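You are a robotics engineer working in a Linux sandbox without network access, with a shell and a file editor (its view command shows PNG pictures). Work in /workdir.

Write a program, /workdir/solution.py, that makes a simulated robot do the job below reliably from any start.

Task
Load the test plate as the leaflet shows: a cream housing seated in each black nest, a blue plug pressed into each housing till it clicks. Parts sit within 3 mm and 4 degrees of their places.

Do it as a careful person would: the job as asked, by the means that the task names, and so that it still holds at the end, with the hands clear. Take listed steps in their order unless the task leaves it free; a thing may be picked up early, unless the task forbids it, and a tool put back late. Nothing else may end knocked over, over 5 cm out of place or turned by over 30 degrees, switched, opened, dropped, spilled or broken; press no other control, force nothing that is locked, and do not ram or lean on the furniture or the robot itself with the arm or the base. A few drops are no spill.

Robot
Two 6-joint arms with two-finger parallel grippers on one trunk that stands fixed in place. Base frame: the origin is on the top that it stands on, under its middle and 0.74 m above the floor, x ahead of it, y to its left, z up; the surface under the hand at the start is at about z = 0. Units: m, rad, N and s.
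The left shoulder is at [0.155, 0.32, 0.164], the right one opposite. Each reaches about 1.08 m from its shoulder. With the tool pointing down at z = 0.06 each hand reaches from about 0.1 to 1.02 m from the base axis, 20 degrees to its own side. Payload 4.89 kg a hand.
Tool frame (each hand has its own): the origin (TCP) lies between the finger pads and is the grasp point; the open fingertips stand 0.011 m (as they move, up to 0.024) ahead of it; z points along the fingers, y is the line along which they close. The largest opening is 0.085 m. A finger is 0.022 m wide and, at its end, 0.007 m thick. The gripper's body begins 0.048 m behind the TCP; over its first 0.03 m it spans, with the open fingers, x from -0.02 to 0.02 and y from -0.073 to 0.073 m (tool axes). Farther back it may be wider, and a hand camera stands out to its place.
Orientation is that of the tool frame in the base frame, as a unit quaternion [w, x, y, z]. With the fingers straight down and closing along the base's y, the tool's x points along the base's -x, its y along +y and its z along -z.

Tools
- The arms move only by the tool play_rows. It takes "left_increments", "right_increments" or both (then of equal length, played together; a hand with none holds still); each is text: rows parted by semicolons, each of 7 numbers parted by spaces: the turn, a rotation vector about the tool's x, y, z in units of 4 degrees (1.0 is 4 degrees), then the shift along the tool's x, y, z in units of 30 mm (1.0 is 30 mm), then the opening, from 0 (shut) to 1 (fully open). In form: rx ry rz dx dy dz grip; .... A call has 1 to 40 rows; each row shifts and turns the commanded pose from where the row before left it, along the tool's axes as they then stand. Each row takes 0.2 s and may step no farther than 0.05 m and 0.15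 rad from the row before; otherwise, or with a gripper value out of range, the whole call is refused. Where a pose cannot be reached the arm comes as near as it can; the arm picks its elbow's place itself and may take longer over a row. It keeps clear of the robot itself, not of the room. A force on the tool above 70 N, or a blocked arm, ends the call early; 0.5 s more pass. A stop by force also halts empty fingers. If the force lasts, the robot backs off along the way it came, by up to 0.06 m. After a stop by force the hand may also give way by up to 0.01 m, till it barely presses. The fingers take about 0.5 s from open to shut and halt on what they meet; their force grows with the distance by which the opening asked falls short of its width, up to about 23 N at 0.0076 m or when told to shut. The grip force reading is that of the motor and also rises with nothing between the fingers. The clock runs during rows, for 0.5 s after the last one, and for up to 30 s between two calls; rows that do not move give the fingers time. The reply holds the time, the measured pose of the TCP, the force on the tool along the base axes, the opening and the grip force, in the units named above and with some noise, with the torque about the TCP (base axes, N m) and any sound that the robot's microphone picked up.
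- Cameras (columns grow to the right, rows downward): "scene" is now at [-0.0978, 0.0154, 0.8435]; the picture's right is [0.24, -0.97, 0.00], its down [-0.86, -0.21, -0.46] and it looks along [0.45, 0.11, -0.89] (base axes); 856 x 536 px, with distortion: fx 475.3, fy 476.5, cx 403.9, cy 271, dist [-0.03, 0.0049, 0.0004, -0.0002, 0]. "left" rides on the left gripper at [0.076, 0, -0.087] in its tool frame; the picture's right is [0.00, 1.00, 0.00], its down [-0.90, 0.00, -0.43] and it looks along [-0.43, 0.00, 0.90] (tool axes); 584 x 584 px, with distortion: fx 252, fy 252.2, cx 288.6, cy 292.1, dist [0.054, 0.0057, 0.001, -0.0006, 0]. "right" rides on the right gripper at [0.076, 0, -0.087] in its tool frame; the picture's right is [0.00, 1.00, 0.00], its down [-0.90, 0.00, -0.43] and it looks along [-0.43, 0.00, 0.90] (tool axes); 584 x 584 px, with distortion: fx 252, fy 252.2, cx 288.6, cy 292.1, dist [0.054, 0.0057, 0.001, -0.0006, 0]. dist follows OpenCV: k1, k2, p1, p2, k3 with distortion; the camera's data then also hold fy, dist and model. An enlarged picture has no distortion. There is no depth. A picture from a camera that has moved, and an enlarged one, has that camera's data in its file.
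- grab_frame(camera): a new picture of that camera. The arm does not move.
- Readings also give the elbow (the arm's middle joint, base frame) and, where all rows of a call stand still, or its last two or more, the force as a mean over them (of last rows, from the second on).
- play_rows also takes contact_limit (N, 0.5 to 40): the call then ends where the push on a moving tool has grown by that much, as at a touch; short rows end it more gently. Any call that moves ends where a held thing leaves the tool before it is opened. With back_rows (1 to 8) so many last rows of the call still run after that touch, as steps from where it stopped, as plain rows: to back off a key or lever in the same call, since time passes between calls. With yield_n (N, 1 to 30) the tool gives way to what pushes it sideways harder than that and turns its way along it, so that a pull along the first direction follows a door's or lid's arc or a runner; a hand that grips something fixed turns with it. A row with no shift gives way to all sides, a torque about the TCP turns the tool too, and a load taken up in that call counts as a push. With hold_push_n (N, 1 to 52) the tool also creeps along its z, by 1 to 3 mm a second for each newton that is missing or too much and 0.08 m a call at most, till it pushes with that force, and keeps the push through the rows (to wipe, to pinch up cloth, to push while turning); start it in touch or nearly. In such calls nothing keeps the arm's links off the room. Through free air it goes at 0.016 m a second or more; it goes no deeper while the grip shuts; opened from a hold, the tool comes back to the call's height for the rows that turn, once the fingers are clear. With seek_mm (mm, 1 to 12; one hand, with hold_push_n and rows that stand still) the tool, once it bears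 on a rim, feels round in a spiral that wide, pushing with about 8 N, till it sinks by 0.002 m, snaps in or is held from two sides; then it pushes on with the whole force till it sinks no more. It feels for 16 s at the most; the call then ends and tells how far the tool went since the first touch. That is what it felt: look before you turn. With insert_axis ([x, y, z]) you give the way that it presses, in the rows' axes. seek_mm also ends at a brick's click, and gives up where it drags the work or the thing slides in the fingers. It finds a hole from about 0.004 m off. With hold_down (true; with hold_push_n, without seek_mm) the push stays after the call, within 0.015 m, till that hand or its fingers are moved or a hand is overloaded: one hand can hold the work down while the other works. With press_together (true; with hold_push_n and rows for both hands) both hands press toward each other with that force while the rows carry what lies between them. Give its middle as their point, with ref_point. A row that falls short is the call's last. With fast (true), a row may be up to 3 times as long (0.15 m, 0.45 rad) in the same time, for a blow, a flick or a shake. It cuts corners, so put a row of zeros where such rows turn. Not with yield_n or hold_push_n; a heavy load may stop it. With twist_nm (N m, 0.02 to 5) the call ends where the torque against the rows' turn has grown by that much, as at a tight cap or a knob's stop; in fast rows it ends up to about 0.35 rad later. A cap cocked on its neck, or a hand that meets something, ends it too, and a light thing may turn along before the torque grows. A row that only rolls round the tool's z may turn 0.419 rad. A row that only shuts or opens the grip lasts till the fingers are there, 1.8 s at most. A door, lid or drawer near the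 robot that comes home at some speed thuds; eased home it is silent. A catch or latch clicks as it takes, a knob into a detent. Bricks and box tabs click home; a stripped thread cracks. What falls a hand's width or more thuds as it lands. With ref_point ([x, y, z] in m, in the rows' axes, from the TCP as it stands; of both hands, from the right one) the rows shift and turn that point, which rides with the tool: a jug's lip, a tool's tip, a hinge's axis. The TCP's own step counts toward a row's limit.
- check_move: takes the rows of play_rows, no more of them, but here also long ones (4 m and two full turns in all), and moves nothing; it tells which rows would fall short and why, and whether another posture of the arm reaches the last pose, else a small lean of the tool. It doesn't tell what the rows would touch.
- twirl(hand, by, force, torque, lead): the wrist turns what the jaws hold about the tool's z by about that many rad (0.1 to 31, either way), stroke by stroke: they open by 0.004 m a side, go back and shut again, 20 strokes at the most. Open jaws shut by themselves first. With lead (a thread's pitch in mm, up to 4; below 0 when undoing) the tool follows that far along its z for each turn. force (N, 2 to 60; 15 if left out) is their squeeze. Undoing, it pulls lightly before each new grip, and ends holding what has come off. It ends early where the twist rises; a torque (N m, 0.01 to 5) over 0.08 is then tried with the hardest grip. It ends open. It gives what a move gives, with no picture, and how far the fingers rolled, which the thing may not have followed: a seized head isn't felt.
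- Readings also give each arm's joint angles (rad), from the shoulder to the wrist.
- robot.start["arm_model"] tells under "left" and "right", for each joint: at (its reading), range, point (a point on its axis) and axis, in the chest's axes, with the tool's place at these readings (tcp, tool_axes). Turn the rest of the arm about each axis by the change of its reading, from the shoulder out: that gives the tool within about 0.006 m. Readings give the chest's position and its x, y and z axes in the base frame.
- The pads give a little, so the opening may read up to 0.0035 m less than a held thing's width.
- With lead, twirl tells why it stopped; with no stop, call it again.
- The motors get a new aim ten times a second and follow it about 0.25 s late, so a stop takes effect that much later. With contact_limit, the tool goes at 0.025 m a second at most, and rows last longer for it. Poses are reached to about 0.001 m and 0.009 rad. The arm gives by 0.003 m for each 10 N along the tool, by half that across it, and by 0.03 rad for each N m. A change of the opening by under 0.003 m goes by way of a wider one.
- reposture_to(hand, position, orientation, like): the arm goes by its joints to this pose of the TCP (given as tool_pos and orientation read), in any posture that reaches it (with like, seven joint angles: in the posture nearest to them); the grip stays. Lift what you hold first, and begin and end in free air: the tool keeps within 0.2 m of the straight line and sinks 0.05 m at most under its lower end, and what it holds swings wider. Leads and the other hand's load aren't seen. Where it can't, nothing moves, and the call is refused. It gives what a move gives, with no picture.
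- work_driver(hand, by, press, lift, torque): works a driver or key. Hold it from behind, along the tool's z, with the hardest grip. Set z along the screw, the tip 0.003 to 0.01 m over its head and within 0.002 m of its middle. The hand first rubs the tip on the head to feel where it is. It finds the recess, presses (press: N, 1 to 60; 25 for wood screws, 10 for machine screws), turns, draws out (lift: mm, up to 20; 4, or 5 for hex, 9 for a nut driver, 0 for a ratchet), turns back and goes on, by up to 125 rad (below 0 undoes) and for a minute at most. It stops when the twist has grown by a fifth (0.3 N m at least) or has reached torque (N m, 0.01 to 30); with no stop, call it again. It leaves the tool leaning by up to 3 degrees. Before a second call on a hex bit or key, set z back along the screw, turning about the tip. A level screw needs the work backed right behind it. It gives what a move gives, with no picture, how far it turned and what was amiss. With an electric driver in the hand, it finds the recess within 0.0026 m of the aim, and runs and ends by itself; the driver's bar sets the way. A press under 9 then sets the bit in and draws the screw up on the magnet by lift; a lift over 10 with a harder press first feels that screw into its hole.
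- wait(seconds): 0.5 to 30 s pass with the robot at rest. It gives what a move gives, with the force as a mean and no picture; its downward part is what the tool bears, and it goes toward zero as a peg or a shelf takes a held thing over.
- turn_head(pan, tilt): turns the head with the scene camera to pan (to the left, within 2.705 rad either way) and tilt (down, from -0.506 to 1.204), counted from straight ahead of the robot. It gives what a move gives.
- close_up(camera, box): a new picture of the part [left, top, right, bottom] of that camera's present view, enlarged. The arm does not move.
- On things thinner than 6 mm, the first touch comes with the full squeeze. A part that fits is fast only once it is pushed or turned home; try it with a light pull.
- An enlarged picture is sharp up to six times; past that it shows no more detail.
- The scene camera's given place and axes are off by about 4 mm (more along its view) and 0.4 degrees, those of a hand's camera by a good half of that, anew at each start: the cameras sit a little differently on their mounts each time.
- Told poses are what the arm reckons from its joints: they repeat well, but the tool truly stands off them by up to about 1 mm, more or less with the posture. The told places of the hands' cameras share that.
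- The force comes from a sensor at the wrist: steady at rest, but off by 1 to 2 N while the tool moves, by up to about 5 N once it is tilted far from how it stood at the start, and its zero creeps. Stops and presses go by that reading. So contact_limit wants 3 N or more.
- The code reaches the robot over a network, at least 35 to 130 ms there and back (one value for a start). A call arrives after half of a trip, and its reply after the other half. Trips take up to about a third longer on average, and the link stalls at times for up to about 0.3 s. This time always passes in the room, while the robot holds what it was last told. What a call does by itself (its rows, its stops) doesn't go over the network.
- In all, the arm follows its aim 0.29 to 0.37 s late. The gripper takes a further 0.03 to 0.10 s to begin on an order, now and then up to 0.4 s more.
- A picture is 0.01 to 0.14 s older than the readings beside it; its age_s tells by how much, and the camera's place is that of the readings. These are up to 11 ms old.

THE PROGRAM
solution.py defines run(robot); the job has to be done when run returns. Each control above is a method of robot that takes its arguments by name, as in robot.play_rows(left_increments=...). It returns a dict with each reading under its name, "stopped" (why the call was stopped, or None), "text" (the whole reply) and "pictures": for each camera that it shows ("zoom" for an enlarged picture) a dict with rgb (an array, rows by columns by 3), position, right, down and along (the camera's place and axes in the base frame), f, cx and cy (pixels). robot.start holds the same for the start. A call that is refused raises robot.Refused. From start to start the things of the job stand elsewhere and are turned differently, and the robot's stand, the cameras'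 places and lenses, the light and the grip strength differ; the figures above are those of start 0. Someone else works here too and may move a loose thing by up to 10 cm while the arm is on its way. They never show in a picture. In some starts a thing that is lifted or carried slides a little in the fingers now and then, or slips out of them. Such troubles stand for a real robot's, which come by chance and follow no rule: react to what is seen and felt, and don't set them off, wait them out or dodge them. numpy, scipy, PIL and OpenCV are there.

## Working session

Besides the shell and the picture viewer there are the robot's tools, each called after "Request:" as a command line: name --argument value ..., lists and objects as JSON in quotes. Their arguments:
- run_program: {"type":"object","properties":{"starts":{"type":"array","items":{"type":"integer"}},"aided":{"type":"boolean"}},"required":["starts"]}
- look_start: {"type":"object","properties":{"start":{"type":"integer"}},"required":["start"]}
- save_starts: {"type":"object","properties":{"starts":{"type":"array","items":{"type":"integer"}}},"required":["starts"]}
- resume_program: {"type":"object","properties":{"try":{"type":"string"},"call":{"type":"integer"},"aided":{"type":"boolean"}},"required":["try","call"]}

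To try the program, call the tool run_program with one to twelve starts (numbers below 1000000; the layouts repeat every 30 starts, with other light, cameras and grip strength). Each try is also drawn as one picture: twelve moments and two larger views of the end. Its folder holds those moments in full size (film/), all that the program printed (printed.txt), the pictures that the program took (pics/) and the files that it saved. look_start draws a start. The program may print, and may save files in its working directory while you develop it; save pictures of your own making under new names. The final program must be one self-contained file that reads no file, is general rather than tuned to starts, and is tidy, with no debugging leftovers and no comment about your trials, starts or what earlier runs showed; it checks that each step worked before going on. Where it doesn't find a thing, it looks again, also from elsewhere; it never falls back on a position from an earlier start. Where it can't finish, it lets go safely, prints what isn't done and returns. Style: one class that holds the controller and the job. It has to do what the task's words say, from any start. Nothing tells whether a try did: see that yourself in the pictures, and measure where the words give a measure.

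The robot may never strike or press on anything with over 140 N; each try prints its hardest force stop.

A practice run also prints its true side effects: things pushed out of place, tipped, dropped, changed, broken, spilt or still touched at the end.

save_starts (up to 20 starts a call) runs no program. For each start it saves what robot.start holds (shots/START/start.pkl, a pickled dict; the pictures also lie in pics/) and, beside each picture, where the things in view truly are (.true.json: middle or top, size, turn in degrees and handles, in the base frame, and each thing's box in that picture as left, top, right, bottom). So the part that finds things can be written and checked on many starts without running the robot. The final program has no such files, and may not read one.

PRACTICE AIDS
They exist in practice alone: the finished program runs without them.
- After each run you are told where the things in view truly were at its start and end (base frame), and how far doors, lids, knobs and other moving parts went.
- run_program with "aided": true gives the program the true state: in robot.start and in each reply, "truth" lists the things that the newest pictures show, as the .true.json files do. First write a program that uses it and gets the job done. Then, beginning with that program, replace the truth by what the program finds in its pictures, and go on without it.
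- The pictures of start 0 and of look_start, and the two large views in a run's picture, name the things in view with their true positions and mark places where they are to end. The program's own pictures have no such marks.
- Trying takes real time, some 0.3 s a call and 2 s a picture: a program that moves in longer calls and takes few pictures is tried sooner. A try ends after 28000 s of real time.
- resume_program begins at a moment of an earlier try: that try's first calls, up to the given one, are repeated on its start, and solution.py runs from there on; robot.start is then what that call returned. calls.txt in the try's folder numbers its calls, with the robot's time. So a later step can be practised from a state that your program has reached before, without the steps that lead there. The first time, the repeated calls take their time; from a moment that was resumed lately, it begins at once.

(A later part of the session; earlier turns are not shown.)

```bash
cd /workdir/dev; cat p8_base.py e11.py v3.py lay.py; cat mk.sh
```

```text
class Halt(Exception):
    pass
class Base:
    def __init__(self, robot):
        self.robot = robot
        self.reading = robot.start
        self.grip = {hand: 1.0 for hand in SIDE}
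        self.random = np.random.default_rng(0)
        self.log=[]
    def tool(self, hand):
        w, x, y, z = self.reading[hand + "_orientation"]
        return pose(Rotation.from_quat([x, y, z, w]).as_matrix(), self.reading[hand + "_tool_pos"])
    def rows(self, hand, poses):
        poses = np.array([self.tool(hand), *poses])
        steps = inverse(poses[:-1]) @ poses[1:]
        table = np.c_[rotation_of(steps) / (4 * DEGREE), steps[:, :3, 3] / 0.03, np.full(len(steps), self.grip[hand])]
        return {hand + "_increments": "; ".join(" ".join(f"{v:.5f}" for v in row) for row in table)}
    def play(self, hand, poses, **guards):
        for first in range(0, len(poses), 39):
            part = list(poses[first:first + 39])
            self.reading = self.robot.play_rows(**self.rows(hand, part + part[-1:]), **guards)
            if self.reading["stopped"]:
                print('STOP',self.reading['stopped']);return False
        return True
    def line(self,hand,T,step=.03,**k): return self.play(hand,straight(self.tool(hand),T,step),**k)
    def others(self,hand):
        o=OTHER[hand];T=self.tool(o);limbs=forward(o,solve(o,T))[1][0]
        return [rod(a,b,r+.015) for (a,b),r in zip(limbs,LIMB_RADII)]+[rod(*place(T,[(0,0,-.03),(0,0,-.13)]),.105)]
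    def travel(self,hand,goal,room,step=.04):
        balls=gripper_balls(self.reading[hand+'_opening']);obs=room+TRUNK+self.others(hand)
        way=route(hand,solve(hand,self.tool(hand))[0],goal,lambda q:clearance(hand,q,balls,obs),0,self.random)
        if way is None: print('no way');return False
        poses=[self.tool(hand)]
        for a,b in zip(way,way[1:]):
            fine=forward(hand,sweep(a,b,.004))[0]
            d,an=apart(fine[:-1],fine[1:]);run=np.r_[0,np.cumsum(np.maximum(d/step,an/(3.3*step)))]
            n=int(run[-1])+1
            poses+=list(fine[np.minimum(np.searchsorted(run,np.linspace(0,run[-1],n+1)[1:]),len(fine)-1)])
            poses.append(poses[-1])
        ok=self.play(hand,poses[1:])
        e=apart(self.tool(hand),poses[-1])
        if e[0]>.002: print('short',e,self.reading['text'][:200])
        return ok
    def shot(self,cam,tag,box=None):
        r=self.robot.grab_frame(camera=cam) if box is None else self.robot.close_up(camera=cam,box=box)
        p=r['pictures'][cam if box is None else 'zoom']
        self.log.append(dict(tag=tag,cam=cam,pic=p,truth=r.get('truth'),T={h:self.tool(h) for h in SIDE},op={h:self.reading[h+'_opening'] for h in SIDE}))
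        return r
import pickle
def run(robot):
    d=Base(robot)
    room=[solid([[(.4,-2,0),(2,2,.28)],[(-2,-2,-1),(2,2,.05)],[(.66,-2,0),(2,2,2)]])]
    def go(h,x,y,z,yaw,pitch=0):
        T=shift(x,y,z)@turn(z=yaw)@DOWN@turn(y=pitch);return d.travel(h,solve(h,T)[0],room)
    for h in SIDE:
        T=d.tool(h);d.line(h,shift(z=.4-T[2,3])@T)
    sw={h:solve(h,d.tool(h))[0,0] for h in SIDE}
    d.travel('right',hanging('right',0,.3,.6),room)
    d.travel('left',hanging('left',sw['left'],.4,.42),room);d.shot('left','l0')
    d.travel('left',hanging('left',sw['left'],.27,.62,-1.57),room);d.shot('left','l1')
    d.shot('scene','s')
    go('right',.4,.0,.42,2.6);d.shot('right','r1')
    go('right',.27,.1,.33,0,0);d.shot('right','r2')
    pickle.dump(d.log,open('log.pkl','wb'))
from core import *
import pickle,glob,sys,time
from rect import tile
np.set_printoptions(precision=1,suppress=True,linewidth=200)
def hpose(t): return shift(*t['centre'])@turn(z=t['yaw']*DEGREE)@turn(y=-t['tilt']*DEGREE)@shift(z=-.052)
def load(s,run='015'):
    L=pickle.load(open(glob.glob(f'/workdir/runs/{run}_start{s}')[0]+'/log.pkl','rb'));V=[]
    for l in L:
        c=mat_colour(l['pic']['rgb']);v=make_view(l['pic'],c if c is not None else MAT);v.rgb=l['pic']['rgb'];v.tag=l['tag']
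        for h in SIDE: v=masked(v,robot_solids(h,l['T'][h],l['op'][h]))
        V.append(v)
    T={}
    for l in L:
        for t in l['truth']: T[(t['name'],tuple(t['centre']))]=t
    return V,list(T.values())
def draw(view,items,scale=1):
    im=cv2.resize(view.rgb,None,fx=scale,fy=scale,interpolation=cv2.INTER_CUBIC)
    for m,T in items:
        pts,_=visible_edges(m,T,view,False)
        if not len(pts): continue
        for u,v in (project(view,pts)[0]+.5)*scale-.5: cv2.circle(im,(int(u*16),int(v*16)),10,(255,0,0),-1,cv2.LINE_AA,4)
    return im
if __name__=='__main__':
  for s in (30,38,44,46,51,58,59,41):
    V,T=load(s);t0=time.time()
    P,a=find_plate(V);L,b=find_leaflet(V,P)
    lt=[t for t in T if t['name']=='leaflet' and abs(t['centre'][1]-P[1,3])<.3]
    print(s,'plate',P[:3,3]*1000,round(heading(P)/DEGREE,1),round(a,2),'leaflet',place(L,(.0965,0,0))*1000,round(heading(L)/DEGREE-90,1),round(b,2),[(t['centre'],t['yaw']) for t in lt],round(time.time()-t0,1))
    bare=np.max([colour_on(BENCH,v,'mat')[0] for v in V],0)>.8
    bare=ndimage.binary_opening(bare,np.ones((3,3)))
    pts=BENCH[bare];lo,hi=np.percentile(pts,[.2,99.8],axis=0);print('  mat',lo*1000,hi*1000)
    allowed=((BENCH>lo-.01)&(BENCH<hi+.01)).all(2)&(BENCH[...,1]>P[1,3]-.45)
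    V=[masked(v,solids_of(BOARD,L)+solids_of(PLATE,P)[4::4]) for v in V]
    for kind,name in ((HOUSINGS,'valve housing'),(PLUGS,'test plug')):
        done=[]
        for _ in range(6):
            sp=[p for p in likely_spots(kind,V,allowed) if all(length(p-q)>.03 for q in done)]
            if not sp: break
            done.append(sp[0]);t0=time.time()
            X,w=identify(kind,sp[0],V,length(kind.model.size)/4)
            c=place(X,kind.model.middle);t=min([t for t in T if t['name']==name],key=lambda t:length(t['centre']-c))
            print('  ',kind.name,sp[0][:2]*1000,round(w,2),(c-t['centre'])*1000,rotation_of(inverse(hpose(t))@X)/DEGREE if kind is HOUSINGS else round(angle_between(X[:3,2],UP)/DEGREE),round(time.time()-t0,1))
            if w>.2: V=[masked(v,solids_of(kind.model,X)) for v in V]
import json,pickle,numpy as np
def things(s):
    T={}
    for c in ('scene','left','right'):
        for t in json.load(open(f'/workdir/shots/{s}/pics/000_{c}.true.json'))['things']:
            T[(t['name'],tuple(t['centre']))]=t
    return [T[k] for k in sorted(T)]
if __name__=='__main__':
  for s in range(30):
    o=[]
    for t in things(s):
        c=t['centre'];n={'valve housing':'H','test plug':'p','leaflet':'L','pocket tray':'T'}.get(t['name'],t['name'])
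        o.append(f"{n}({c[0]*1000:.0f},{c[1]*1000:.0f}"+(f",{t['yaw']:.0f}" if n!='p' else '')+(f",t{t['tilt']}" if t['tilt']>2 else '')+")")
    print(s,' '.join(o))
cat p1_pose.py p2_shape.py p3_arm.py p4_see.py p5_fit.py p6_kind.py > core.py
```

```bash
cd /workdir/dev; python lay.py; cat rect.py sheet.py; ls /workdir /workdir/runs; ls /workdir/runs/015_start30 /workdir/runs/015_start30/*/ | head -50; cat /workdir/shots/0/pics/000_scene.true.json | head -60
```

```text
0 L(527,42,-90) T(307,365,-91) p(103,20) p(158,-5) p(361,-152) H(104,216,8) H(307,367,-91) H(483,418,0,t7)
1 L(631,159,-89) plug tray(328,-135,-90) T(315,414,-93) p(138,-71) p(187,-180) p(544,-173) H(179,219,-123) H(218,420,-93) H(412,411,-93)
2 diaphragm(248,60,90) diaphragm(318,60,90) diaphragm(388,60,90) diaphragm tray(318,95,-90) plunger(248,-20,90) plunger(318,-20,90) plunger(388,-20,90) plunger holder(318,-20,-90) retaining cap(318,127,90) retaining cap(388,127,90) p(218,363) p(456,344) p(530,290) H(130,670,-129,t6) H(284,797,-90) H(381,798,-90)
3 L(632,100,-90) T(364,362,-87) p(422,-217) p(482,97) p(497,-21) H(162,237,84) H(364,364,-87) H(461,368,-87)
4 diaphragm(198,-90,90) diaphragm(268,-90,90) diaphragm(338,-90,90) diaphragm tray(268,-55,-90) plug tray(278,115,-90) plunger(268,-170,90) plunger(338,-170,90) retaining cap(198,-23,90) retaining cap(268,-23,90) retaining cap(338,-23,90) p(133,260) p(396,245) p(492,170) H(48,690,-132,t6) H(229,657,-96) H(326,648,-96)
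5 diaphragm(318,-40,90) diaphragm(388,-40,90) diaphragm tray(318,-5,-90) plug tray(328,165,-90) plunger(318,-120,90) plunger(388,-120,90) T(323,690,-85) retaining cap(248,27,90) retaining cap(318,27,90) retaining cap(388,27,90) p(204,369) p(301,103) p(513,161) H(226,683,-85) H(322,692,-85) H(419,701,-85)
6 diaphragm(248,-40,90) diaphragm(318,-40,90) diaphragm(388,-40,90) diaphragm tray(318,-5,-90) plunger(318,-120,90) plunger(388,-120,90) plunger holder(318,-120,-90) retaining cap(248,27,90) retaining cap(318,27,90) retaining cap(388,27,90) p(145,258) p(441,335,t11) p(489,234) H(167,558,-36,t11) H(221,727,-89) H(415,729,-89)
7 L(568,238,-86) plug tray(394,-127,-63) T(284,424,-87) p(162,62) p(190,-93) p(401,-128) H(135,212,-82) H(284,426,-87) H(380,432,-87)
8 L(632,150,-90) plug tray(345,-128,-107) T(335,415,-90) p(141,84) p(310,-130) p(480,125) H(187,283,-97,t5) H(335,417,-90) H(432,417,-90)
9 diaphragm(318,-340,90) diaphragm(388,-340,90) diaphragm tray(318,-305,-90) L(612,-585,-90) L(626,142,-89) plunger(318,-420,90) plunger(388,-420,90) T(359,407,-88) retaining cap(318,-273,90) retaining cap(388,-273,90) p(213,10) p(244,-69) p(443,81) H(123,260,-105) H(359,408,-88) H(456,411,-88)
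10 L(599,70,-82) plug tray(349,-105,-86) T(355,418,-89) p(77,56) p(125,-117) p(332,-132) H(189,332,-139,t6) H(355,419,-89) H(452,421,-89)
11 diaphragm(318,-40,90) diaphragm(388,-40,90) diaphragm tray(318,-5,-90) plug tray(328,165,-90) plunger(318,-120,90) plunger(388,-120,90) T(342,726,-89) retaining cap(248,27,90) retaining cap(318,27,90) retaining cap(388,27,90) p(43,304) p(169,287) p(200,135) H(166,596,-3) H(342,727,-89) H(439,729,-89)
12 diaphragm tray(318,-255,-90) L(622,143,-88) plug tray(328,-85,-90) T(342,438,-92) retaining cap(248,-223,90) retaining cap(318,-223,90) retaining cap(388,-223,90) p(191,-103) p(208,68) p(479,-2) H(181,176,158) H(342,440,-92) H(439,437,-92)
13 diaphragm(318,-390,90) diaphragm(388,-390,90) diaphragm tray(318,-355,-90) L(612,-635,-90) L(623,113,-90) plug tray(328,-185,-90) plunger(388,-470,90) T(383,360,-103) retaining cap(318,-323,90) retaining cap(388,-323,90) p(148,-195) p(163,-122) p(489,-88) H(128,275,18,t11) H(389,366,-103) H(482,341,-102)
14 diaphragm(268,-90,90) diaphragm(338,-90,90) diaphragm tray(268,-55,-90) plug tray(278,115,-90) plunger(268,-170,90) plunger(338,-170,90) T(188,648,-97) retaining cap(198,-23,90) retaining cap(268,-23,90) retaining cap(338,-23,90) p(79,198) p(417,320) p(447,53) H(92,661,-97) H(188,650,-97) H(408,432,91)
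15 diaphragm(268,-90,90) diaphragm(338,-90,90) diaphragm tray(268,-55,-90) L(576,395,-91) plug tray(278,115,-90) plunger(338,-170,90) T(257,648,-86) retaining cap(198,-23,90) retaining cap(268,-23,90) retaining cap(338,-23,90) p(71,201) p(91,134) p(431,165) H(160,643,-86) H(412,369,-83) H(534,706,32)
16 diaphragm(318,-290,90) diaphragm(388,-290,90) diaphragm tray(318,-255,-90) L(612,-535,-90) L(630,194,-90) plunger(318,-370,90) plunger(388,-370,90) plunger holder(318,-370,-90) retaining cap(318,-223,90) retaining cap(388,-223,90) p(123,41) p(371,-108) p(471,213) H(193,290,-168) H(348,467,-86) H(445,474,-86)
17 diaphragm(318,-40,90) diaphragm(388,-40,90) diaphragm tray(318,-5,-90) L(612,-285,-90) plunger(318,-120,90) plunger(388,-120,90) plunger holder(318,-120,-90) T(348,712,-85) retaining cap(318,27,90) retaining cap(388,27,90) p(99,246) p(212,419) p(454,393) H(168,633,179,t6) H(348,714,-85) H(444,722,-85)
18 L(607,42,-83) plug tray(328,-135,-90) T(356,413,-91) p(108,2) p(147,-127) p(195,-51) H(153,168,-113) H(356,414,-91) H(453,412,-91)
19 diaphragm(248,-40,90) diaphragm(318,-40,90) diaphragm(388,-40,90) diaphragm tray(318,-5,-90) L(593,525,-93) plug tray(328,165,-90) plunger(388,-120,90) retaining cap(248,27,90) retaining cap(318,27,90) retaining cap(388,27,90) p(208,270) p(330,226,t11) p(492,230) H(208,702,-91) H(305,700,-91) H(402,698,-91)
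20 L(632,100,-90) plug tray(393,-170,-90) p(245,-157) p(385,-175) p(463,-118,t13) H(158,228,-11,t11) H(404,379,-90) H(480,173,82)
21 L(633,143,-90) plug tray(296,-160,-87) T(332,399,-88) retaining cap(388,-273,90) p(102,15) p(231,-188) p(481,-15) H(332,401,-88) H(429,404,-88) H(477,207,76)
22 diaphragm(198,-90,90) diaphragm(268,-90,90) diaphragm(338,-90,90) diaphragm tray(268,-55,-90) plug tray(278,115,-90) plunger(268,-170,90) plunger(338,-170,90) retaining cap(198,-23,90) retaining cap(268,-23,90) retaining cap(338,-23,90) p(116,261) p(121,139) p(405,392) H(108,637,-81) H(203,652,-81) H(299,667,-81)
23 diaphragm(318,-340,90) diaphragm(388,-340,90) diaphragm tray(318,-305,-90) L(612,-585,-90) L(623,86,-93) plunger(318,-420,90) plunger(388,-420,90) T(290,423,-94) retaining cap(318,-273,90) retaining cap(388,-273,90) p(74,-50) p(446,42) p(482,-174) H(130,186,93) H(290,425,-94) H(387,418,-94)
24 L(629,104,-89) plug tray(328,-185,-90) T(339,358,-95) p(127,-2) p(171,-63) p(482,-150) H(83,148,-85) H(340,360,-95) H(436,352,-95)
25 diaphragm(248,-40,90) diaphragm(318,-40,90) diaphragm(388,-40,90) diaphragm tray(318,-5,-90) plug tray(328,165,-90) plunger(318,-120,90) plunger(388,-120,90) retaining cap(248,27,90) retaining cap(318,27,90) retaining cap(388,27,90) p(161,338) p(196,260) p(448,401) H(113,654,-136,t6) H(305,717,-97) H(401,706,-97)
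26 L(632,150,-90) plug tray(328,-135,-90) T(353,418,-90) p(140,70) p(441,48,t11) p(507,-147) H(200,240,-94) H(256,420,-90) H(353,420,-90)
27 L(615,65,-85) plug tray(371,-148,-84) T(365,413,-85) p(98,-88) p(324,-99,t13) p(345,-169) H(192,217,99) H(365,414,-85) H(461,423,-85)
28 diaphragm(318,60,90) diaphragm(388,60,90) diaphragm tray(318,95,-90) L(612,-185,-90) plunger(248,-20,90) plunger(318,-20,90) plunger(388,-20,90) plunger holder(318,-20,-90) T(254,794,-92) retaining cap(318,127,90) retaining cap(388,127,90) p(449,380) p(476,518) H(71,723,170,t6) H(254,796,-92) H(351,793,-92)
29 diaphragm(248,60,90) diaphragm(318,60,90) diaphragm(388,60,90) diaphragm tray(318,95,-90) plunger(248,-20,90) plunger(318,-20,90) plunger(388,-20,90) plunger holder(318,-20,-90) retaining cap(318,127,90) retaining cap(388,127,90) p(148,518) p(441,489,t11) p(528,357) H(141,809,-125,t6) H(327,815,-95) H(424,807,-95)
from lib0 import *
def camT(p): return pose(Rot.from_matrix(np.c_[p['right'],p['down'],p['along']]).as_matrix(),p['position'])
def proj(p,C,X):
    Y=(X-C[:3,3])@C[:3,:3];return Y[...,:2]/Y[...,2:]*p['f']+[p['cx'],p['cy']]
def rect(p,C,T,axes,val,ra,rb,s=5,label=''):
    a=np.arange(ra[0],ra[1],1/s);b=np.arange(rb[1],rb[0],-1/s);A,B=np.meshgrid(a,b)
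    X=np.zeros(A.shape+(3,));X[...,axes[0]]=A;X[...,axes[1]]=B;X[...,3-sum(axes)]=val
    uv=proj(p,C,(X/1000)@T[:3,:3].T+T[:3,3]).astype(np.float32)
    im=cv2.remap(p['rgb'],uv[...,0],uv[...,1],cv2.INTER_CUBIC)
    return im
def grid(im,ra,rb,s,label='',gamma=1):
    im=(255*(im/255.)**gamma).astype(np.uint8);o=im.copy()
    for a in range(-(-ra[0]//10)*10,ra[1],10):
        u=int(round((a-ra[0])*s));cv2.line(o,(u,0),(u,im.shape[0]),(0,90,255),1)
    for b in range(-(-rb[0]//10)*10,rb[1],10):
        v=int(round((rb[1]-b)*s));cv2.line(o,(0,v),(im.shape[1],v),(0,90,255),1)
    o=cv2.addWeighted(o,.35,im,.65,0)
    for a in range(-(-ra[0]//10)*10,ra[1],10): cv2.putText(o,str(a),(int((a-ra[0])*s)-8,12),0,.4,(255,0,0),1)
    for b in range(-(-rb[0]//10)*10,rb[1],10): cv2.putText(o,str(b),(0,int((rb[1]-b)*s)+4),0,.4,(255,0,0),1)
    cv2.putText(o,label,(30,im.shape[0]-8),0,.6,(255,0,255),2)
    return o
def tile(ims,out,cols):
    h=max(i.shape[0] for i in ims);w=max(i.shape[1] for i in ims);ims=[np.pad(i,((0,h-i.shape[0]),(0,w-i.shape[1]),(0,0))) for i in ims]
    while len(ims)%cols: ims.append(ims[0]*0)
    cv2.imwrite(out,np.vstack([np.hstack(ims[i:i+cols]) for i in range(0,len(ims),cols)])[:,:,::-1])
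import sys,pickle,cv2,numpy as np
def sheet(ims,out,cols=3,h=520):
    ims=[cv2.resize(i,(int(i.shape[1]*h/i.shape[0]),h),interpolation=cv2.INTER_AREA) for i in ims]
    w=max(i.shape[1] for i in ims);ims=[np.pad(i,((0,0),(0,w-i.shape[1]),(0,0))) for i in ims]
    while len(ims)%cols: ims.append(ims[0]*0)
    cv2.imwrite(out,np.vstack([np.hstack(ims[i:i+cols]) for i in range(0,len(ims),cols)])[:,:,::-1])
if __name__=='__main__':
    L=pickle.load(open(sys.argv[1]+'/log.pkl','rb'))
    ims=[]
    for i,l in enumerate(L):
        if l['tag'] in sys.argv[2].split(','):
            im=l['pic']['rgb'].copy();cv2.putText(im,str(i),(5,30),0,1,(255,0,0),2);ims.append(im)
    sheet(ims,'/workdir/dev/a.png',int(sys.argv[3]) if len(sys.argv)>3 else 3,int(sys.argv[4]) if len(sys.argv)>4 else 520)
/workdir:
dev
pics
runs
shots
solution.py
start0

/workdir/runs:
002_start1
004_start0
005_start24
006_start24
007_start24
007_start54
008_start23
009_start84
010_start84
011_start84
012_start36
012_start38
012_start40
012_start43
012_start44
012_start46
013_start37
014_start39
014_start40
014_start43
014_start46
015_start30
015_start38
015_start41
015_start44
015_start46
015_start51
015_start58
015_start59
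/workdir/runs/015_start30:
calls.txt
film
film.png
log.pkl
pics
printed.txt
solution.py

/workdir/runs/015_start30/film/:
00_0s.png
01_6s.png
02_6s.png
03_12s.png
04_12s.png
05_12s.png
06_12s.png
07_17s.png
08_17s.png
09_22s.png
10_22s.png
11_23s.png

/workdir/runs/015_start30/pics/:
000_left.json
000_left.png
000_right.json
000_right.png
000_scene.json
000_scene.png
006_left.json
006_left.png
009_left.json
009_left.png
010_scene.json
010_scene.png
013_right.json
013_right.png
016_right.json
016_right.png
{"time_s": 0.0, "things": [{"name": "valve housing", "centre": [0.104, 0.216, 0.052], "size": [0.148, 0.052, 0.104], "yaw": 8.0, "tilt": 0, "foot_top_z": [0.0, 0.104], "box": [292, 304, 337, 401]}, {"name": "valve housing", "centre": [0.307, 0.367, 0.06], "size": [0.148, 0.052, 0.104], "yaw": -91.0, "tilt": 0, "foot_top_z": [0.007, 0.113], "box": [282, 220, 316, 264]}, {"name": "valve housing", "centre": [0.483, 0.418, 0.057], "size": [0.148, 0.052, 0.104], "yaw": 0.0, "tilt": 7, "foot_top_z": [-0.003, 0.117], "box": [259, 122, 304, 199]}, {"name": "test plug", "centre": [0.361, -0.152, 0.017], "size": [0.029, 0.029, 0.026], "yaw": -5.0, "tilt": 0, "foot_top_z": [0.004, 0.03], "box": [532, 271, 547, 286]}, {"name": "test plug", "centre": [0.103, 0.02, 0.013], "size": [0.029, 0.029, 0.026], "yaw": 11.0, "tilt": 0, "foot_top_z": [0.0, 0.026], "box": [416, 379, 433, 393]}, {"name": "test plug", "centre": [0.158, -0.005, 0.013], "size": [0.029, 0.029, 0.026], "yaw": 151.0, "tilt": 0, "foot_top_z": [0.0, 0.026], "box": [437, 353, 453, 369]}, {"name": "leaflet", "centre": [0.527, 0.042, 0.133], "size": [0.42, 0.193, 0.265], "yaw": -90.0, "tilt": 0, "foot_top_z": [0.0, 0.265], "box": [351, 59, 601, 253]}, {"name": "pocket tray", "centre": [0.307, 0.365, 0.011], "size": [0.18,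 0.296, 0.022], "yaw": -91.0, "tilt": 0, "foot_top_z": [0.0, 0.022], "box": [268, 184, 344, 326]}]}
```

View /workdir/start0/pics/000_scene.png

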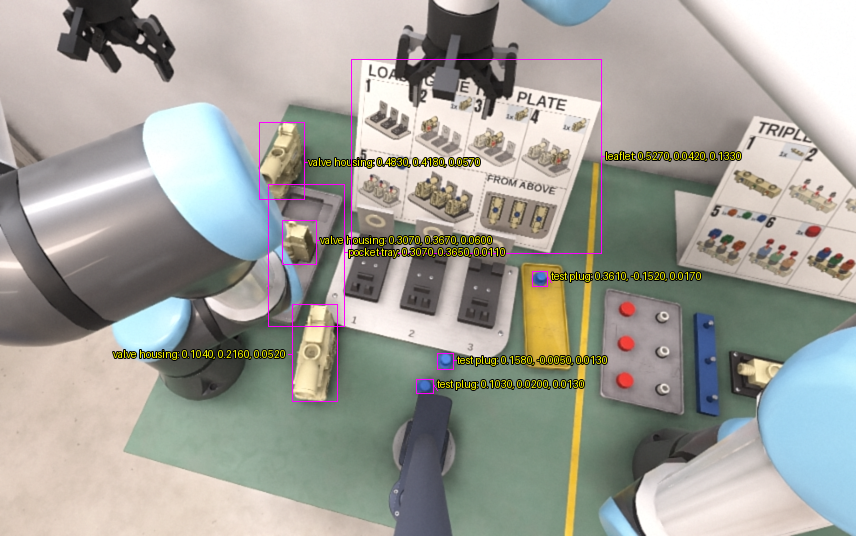

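```bash
cd /workdir/dev; cat lib0.py e5.py e6.py
```

```text
import numpy as np, cv2, pickle, time
from scipy.spatial.transform import Rotation as Rot
def pose(R=np.eye(3),p=(0,0,0)):
    T=np.eye(4);T[:3,:3]=R;T[:3,3]=p;return T
def rv(v): return Rot.from_rotvec(v).as_matrix()
def unit(v): v=np.asarray(v,float);return v/np.linalg.norm(v)
DOWN=np.diag([-1.,1,-1])
def down(p,yaw=0,pitch=0,roll=0):
    return pose(rv([0,0,yaw])@DOWN@rv([0,pitch,0])@rv([roll,0,0]),p)
CAMR=np.array([[0,1,0],[-.9026,0,-.4304],[-.4304,0,.9026]]).T
CAM=pose(CAMR,[.076,0,-.087])
def lookat(eye,tgt,dn):
    z=unit(np.subtract(tgt,eye));x=unit(np.cross(dn,z));y=np.cross(z,x)
    return pose(np.c_[x,y,z],eye)@np.linalg.inv(CAM)
def wrap(a): return (a+np.pi)%(2*np.pi)-np.pi
LO=np.array([-2.967,-1.658,.035,-1.152,-2.967,-3.054]);HI=np.array([2.967,1.955,2.862,4.765,2.967,3.054])
def fk(hand,q):
    s=-1 if hand=='left' else 1
    a=s*q[0];h=np.array([np.cos(a),np.sin(a),0]);n=np.array([-h[1],h[0],0]);ez=np.array([0,0,1.])
    B=np.array([.06,-s*.42,.164]);d=lambda t:h*np.sin(t)+ez*np.cos(t)
    w1=B+s*.007*n+.425*d(q[1])+.392*d(q[1]+q[2]);w2=w1+s*.127*n
    t=q[1]+q[2]-q[3];u=h*np.cos(t)-ez*np.sin(t);v=-d(t)
    z=v*np.sin(q[4])+s*n*np.cos(q[4])
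    x0=-u;y0=np.cross(z,x0);r=s*q[5]
    x=x0*np.cos(r)+y0*np.sin(r)
    return pose(np.c_[x,np.cross(z,x),z],w2+.1*u+.242*z)
def ik(hand,T):
    s=-1 if hand=='left' else 1
    z=T[:3,2];B=np.array([.06,-s*.42,.164]);W=T[:3,3]-.242*z-B
    D=np.hypot(W[0],W[1])
    if D<.135: return None
    a=np.arctan2(W[1],W[0])-s*np.arcsin(.134/D)
    h=np.array([np.cos(a),np.sin(a),0]);n=np.array([-h[1],h[0],0])
    u=unit(np.cross(z,n));t=np.arctan2(-u[2],u@h);w=W-.1*u;r,zz=w@h,w[2]
    c=(r*r+zz*zz-.425**2-.392**2)/(2*.425*.392)
    if abs(c)>1: return None
    q3=np.arccos(c);q2=np.arctan2(r,zz)-np.arctan2(.392*np.sin(q3),.425+.392*c)
    q5=np.arccos(s*n@z);x=T[:3,0]
    q=np.array([wrap(s*a),q2,q3,wrap(q2+q3-t-1.8)+1.8,q5,s*np.arctan2(x@np.cross(z,-u),-x@u)])
    return q
class Dev:
    def __init__(s,robot):
        s.robot=robot;s.r=robot.start;s.grip={'left':1.,'right':1.};s.log=[]
    def T(s,h):
        w,x,y,z=s.r[h+'_orientation'];return pose(Rot.from_quat([x,y,z,w]).as_matrix(),s.r[h+'_tool_pos'])
    def rows(s,h,path,grip=None):
        g=s.grip[h] if grip is None else grip
        T=s.T(h);out=[]
        for P in path:
            D=np.linalg.inv(T)@P;T=P
            out.append(' '.join('%.5f'%v for v in [*Rot.from_matrix(D[:3,:3]).as_rotvec()/np.radians(4),*D[:3,3]/.03,g]))
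        return ';'.join(out)
    def play(s,h,path,grip=None,**k):
        if grip is not None: s.grip[h]=grip
        for i in range(0,len(path),40):
            s.r=s.robot.play_rows(**{h+'_increments':s.rows(h,path[i:i+40])},**k)
            if s.r['stopped']: print('STOP',s.r['stopped']);break
        return s.r
    def linepath(s,A,B,step=.03):
        w=Rot.from_matrix(A[:3,:3].T@B[:3,:3]).as_rotvec();d=B[:3,3]-A[:3,3]
        n=int(max(np.linalg.norm(d)/step,np.linalg.norm(w)/.12))+1
        return [pose(A[:3,:3]@rv(w*i/n),A[:3,3]+d*i/n) for i in range(1,n+1)]
    def line(s,h,B,step=.03,**k):
        return s.play(h,s.linepath(s.T(h),B,step)+[B],**k)
    def joint(s,h,B,**k):
        q0=ik(h,s.T(h));q1=ik(h,B)
        assert q1 is not None and (q1>LO).all() and (q1<HI).all(),q1
        P=[fk(h,q0+(q1-q0)*t) for t in np.linspace(0,1,400)];path=[];L=P[0]
        for X in P:
            if np.linalg.norm(X[:3,3]-L[:3,3])>.04 or Rot.from_matrix(L[:3,:3].T@X[:3,:3]).magnitude()>.125: path.append(X);L=X
        r=s.play(h,path+[B,B],**k)
        e=np.linalg.norm(s.T(h)[:3,3]-B[:3,3])
        if e>.002: print('short',e,r['text'])
        return r
    def setgrip(s,h,g): return s.play(h,[s.T(h)],grip=g)
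    def shot(s,cam,tag,tgt=None,rad=None,box=None):
        if tgt is None and box is None:
            r=s.robot.grab_frame(camera=cam);p=r['pictures'][cam];s.last=p
        else:
            if box is None:
                if cam=='scene': c=s.scene
                else:
                    C=s.T(cam)@CAM;c=dict(s.robot.start['pictures'][cam]) if cam in s.robot.start['pictures'] else dict(f=252,cx=290,cy=290);c.update(position=C[:3,3],right=C[:3,0],down=C[:3,1],along=C[:3,2])
                d=np.subtract(tgt,c['position']);z=d@c['along'];u=c['cx']+c['f']*(d@c['right'])/z;v=c['cy']+c['f']*(d@c['down'])/z;k=c['f']*rad/z
                box=[max(0,u-k),max(0,v-k),u+k,v+k]
            r=s.robot.close_up(camera=cam,box=[int(b) for b in box]);p=r['pictures']['zoom']
        if cam=='scene' and 'dist' in p: s.scene=p
        s.log.append(dict(tag=tag,cam=cam,pic=p,truth=r.get('truth'),T={h:s.T(h) for h in('left','right')},op={h:s.r[h+'_opening'] for h in('left','right')}))
        return p
    def save(s): pickle.dump(s.log,open('log.pkl','wb'))
    def show(s,h,msg=''):
        r=s.r;print(msg,r['t'],r[h+'_tool_pos'],r[h+'_orientation'],'F',r[h+'_ft_force'],'M',r[h+'_wrist_torque'],'op',r[h+'_opening'],r[h+'_gripper_force'],r['stopped'],[l for l in r['text'].split('\n') if not l.startswith(('left','right','chest','head','t:'))])
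def run(robot):
    d=Dev(robot)
    h='right'
    def tru():
        d.shot(h,'in');t=min([t for t in d.log[-1]['truth'] if t['name']=='valve housing'],key=lambda t:np.linalg.norm(t['centre']-d.T(h)[:3,3]));print('   ',t['centre'],t['yaw'],t['tilt']);return t
    def grasp(t,up=0):
        c=np.array(t['centre']);yaw=np.radians(t['yaw']);ax=np.array([np.cos(yaw),np.sin(yaw),0])
        return down(c+ax*.008+[0,0,.012+up],yaw+np.pi)
    H=[t for t in robot.start['truth'] if t['name']=='valve housing' and t['centre'][0]<.2][0]
    d.shot('scene','s0')
    d.joint('left',down((.35,.85,.35),1.2))
    d.joint(h,grasp(H,.12));H=tru();d.line(h,grasp(H,.12));H=tru()
    G=grasp(H);d.line(h,G)
    d.setgrip(h,0);d.show(h,'closed');tru()
    d.line(h,pose(p=(0,0,.2))@G)
    P=np.array([.3,-.2,.35])
    d.joint(h,down(P,np.pi/2))
    V=lookat((.3,.33,.34),P-[0,0,.01],(1,0,0))
    d.joint('left',V)
    for yaw,roll in ((np.pi/2,0),(np.pi/4,0),(0,0),(-np.pi/4,0),(-np.pi/2,0),(-np.pi*.75,0),(-np.pi*.5,0),(0,0),(0,.7),(0,0)):
        T=down(P,yaw);T[:3,:3]=rv([roll,0,0])@T[:3,:3]
        d.line(h,T);d.shot('left','hs',P+.012*T[:3,2],.095)
    d.joint('left',down((.35,.85,.35),1.2))
    N=np.array([.3546-.0205-.008,.0645,.03+.064])
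    d.joint(h,down(N+[0,0,.12],0));tru()
    d.line(h,down(N+[0,0,.025],0));tru();d.shot('scene','seat',N,.1)
    d.line(h,down(N+[0,0,-.004],0),step=.004,contact_limit=5);d.show(h,'seat');tru();d.shot('scene','seat',N,.1)
    d.r=robot.wait(seconds=1);d.show(h,'seat')
    d.setgrip(h,.85);tru()
    d.line(h,down(N+[0,0,.12],0));tru()
    c=N-[0,0,.0]
    for e,dn in [((.335,.0645,.36),(1,0,0)),((.2,.0645,.33),(1,0,0)),((.33,-.12,.3),(0,1,0)),((.33,.2,.33),(0,-1,0)),((.2,-.08,.3),(1,1,0))]:
        d.joint(h,lookat(e,c,dn));d.shot(h,'sz',c,.12)
    d.save()
import re
def run(robot):
    d=Dev(robot);rng=np.random.default_rng(0);out=[]
    d.shot('scene','s0')
    d.joint('left',down((.35,.75,.35),1.0))
    d.joint('right',down((.35,-.3,.35),0))
    def probe(h,A,B,tag):
        q0=ik(h,d.T(h));qa=ik(h,A)
        if qa is None or not((qa>LO).all() and (qa<HI).all()):return
        Hh=pose(p=(0,0,max(0,.3-A[2,3])))@A;qh=ik(h,Hh)
        if qh is None:return
        path=[fk(h,q0+(qh-q0)*t) for t in np.linspace(0,1,9)[1:]]+[A,B]
        try:r=robot.check_move(**{h+'_increments':d.rows(h,path)})
        except robot.Refused as e: print(e);return
        out.append((tag,h,A,B,r['text'],ik('left',d.T('left')),ik('right',d.T('right'))))
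    for i in range(170):
        a=rng.uniform(-1.6,1.6);z=rng.choice([.015,.06,.1,.16,.25]);e=np.array([np.cos(a),np.sin(a),0]);b=np.array([.06,.42,z])
        R=down((0,0,0),a+rng.uniform(-3,3))[:3,:3]
        if i%2: R=rv(np.r_[rng.normal(0,.25,2),0])@R
        probe('left',pose(R,b+.33*e),pose(R,b+.05*e),'own')
    for i in range(50):
        a=rng.uniform(-1.5,0);z=rng.choice([.015,.06,.1,.2]);e=np.array([np.cos(a),np.sin(a),0]);b=np.array([.06,.42,z])
        R=down((0,0,0),1+rng.uniform(-2.8,2.8))[:3,:3]
        probe('right',pose(R,b+.36*e),pose(R,b+.02*e),'other')
    for i in range(70):
        z=rng.choice([.015,.06,.1,.2,.3,.4]);y=rng.uniform(-.15,.15);h='right' if i%2 else 'left'
        if h=='left' : d.grip[h]=1
        R=down((0,0,0),(1 if h=='right' else -1)+rng.uniform(-2.5,2.5))[:3,:3]
        probe(h,pose(R,(.25,y,z)),pose(R,(-.1,y,z)),'pole')
    pickle.dump(out,open('probe.pkl','wb'))
    h='right'
    for e,c,dn in [((.3,-.2,.3),(-.05,0,.25),(0,1,0)),((.0,-.22,.35),(-.0,0,.2),(1,0,0))]:
        for dd in (dn,(0,0,1),(-1,0,0),(1,0,0),(0,-1,0)):
            T=lookat(e,c,dd);q=ik(h,T)
            if q is not None and (q>LO).all() and (q<HI).all() and q[4]>.4:
                d.joint(h,T);d.shot(h,'pole');break
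    d.joint(h,down((.25,-.15,.25),0))
    c=np.array([.171,-.063,.013])
    for e,dn in [((.171,-.063,.2),(1,0,0)),((.171,-.19,.13),(0,1,0)),((.171,-.25,.11),(0,1,0))]:
        T=lookat(e,c,dn);print(T[:3,3],ik(h,T));d.joint(h,T);d.shot(h,'plug',c,.03)
    d.save()
```

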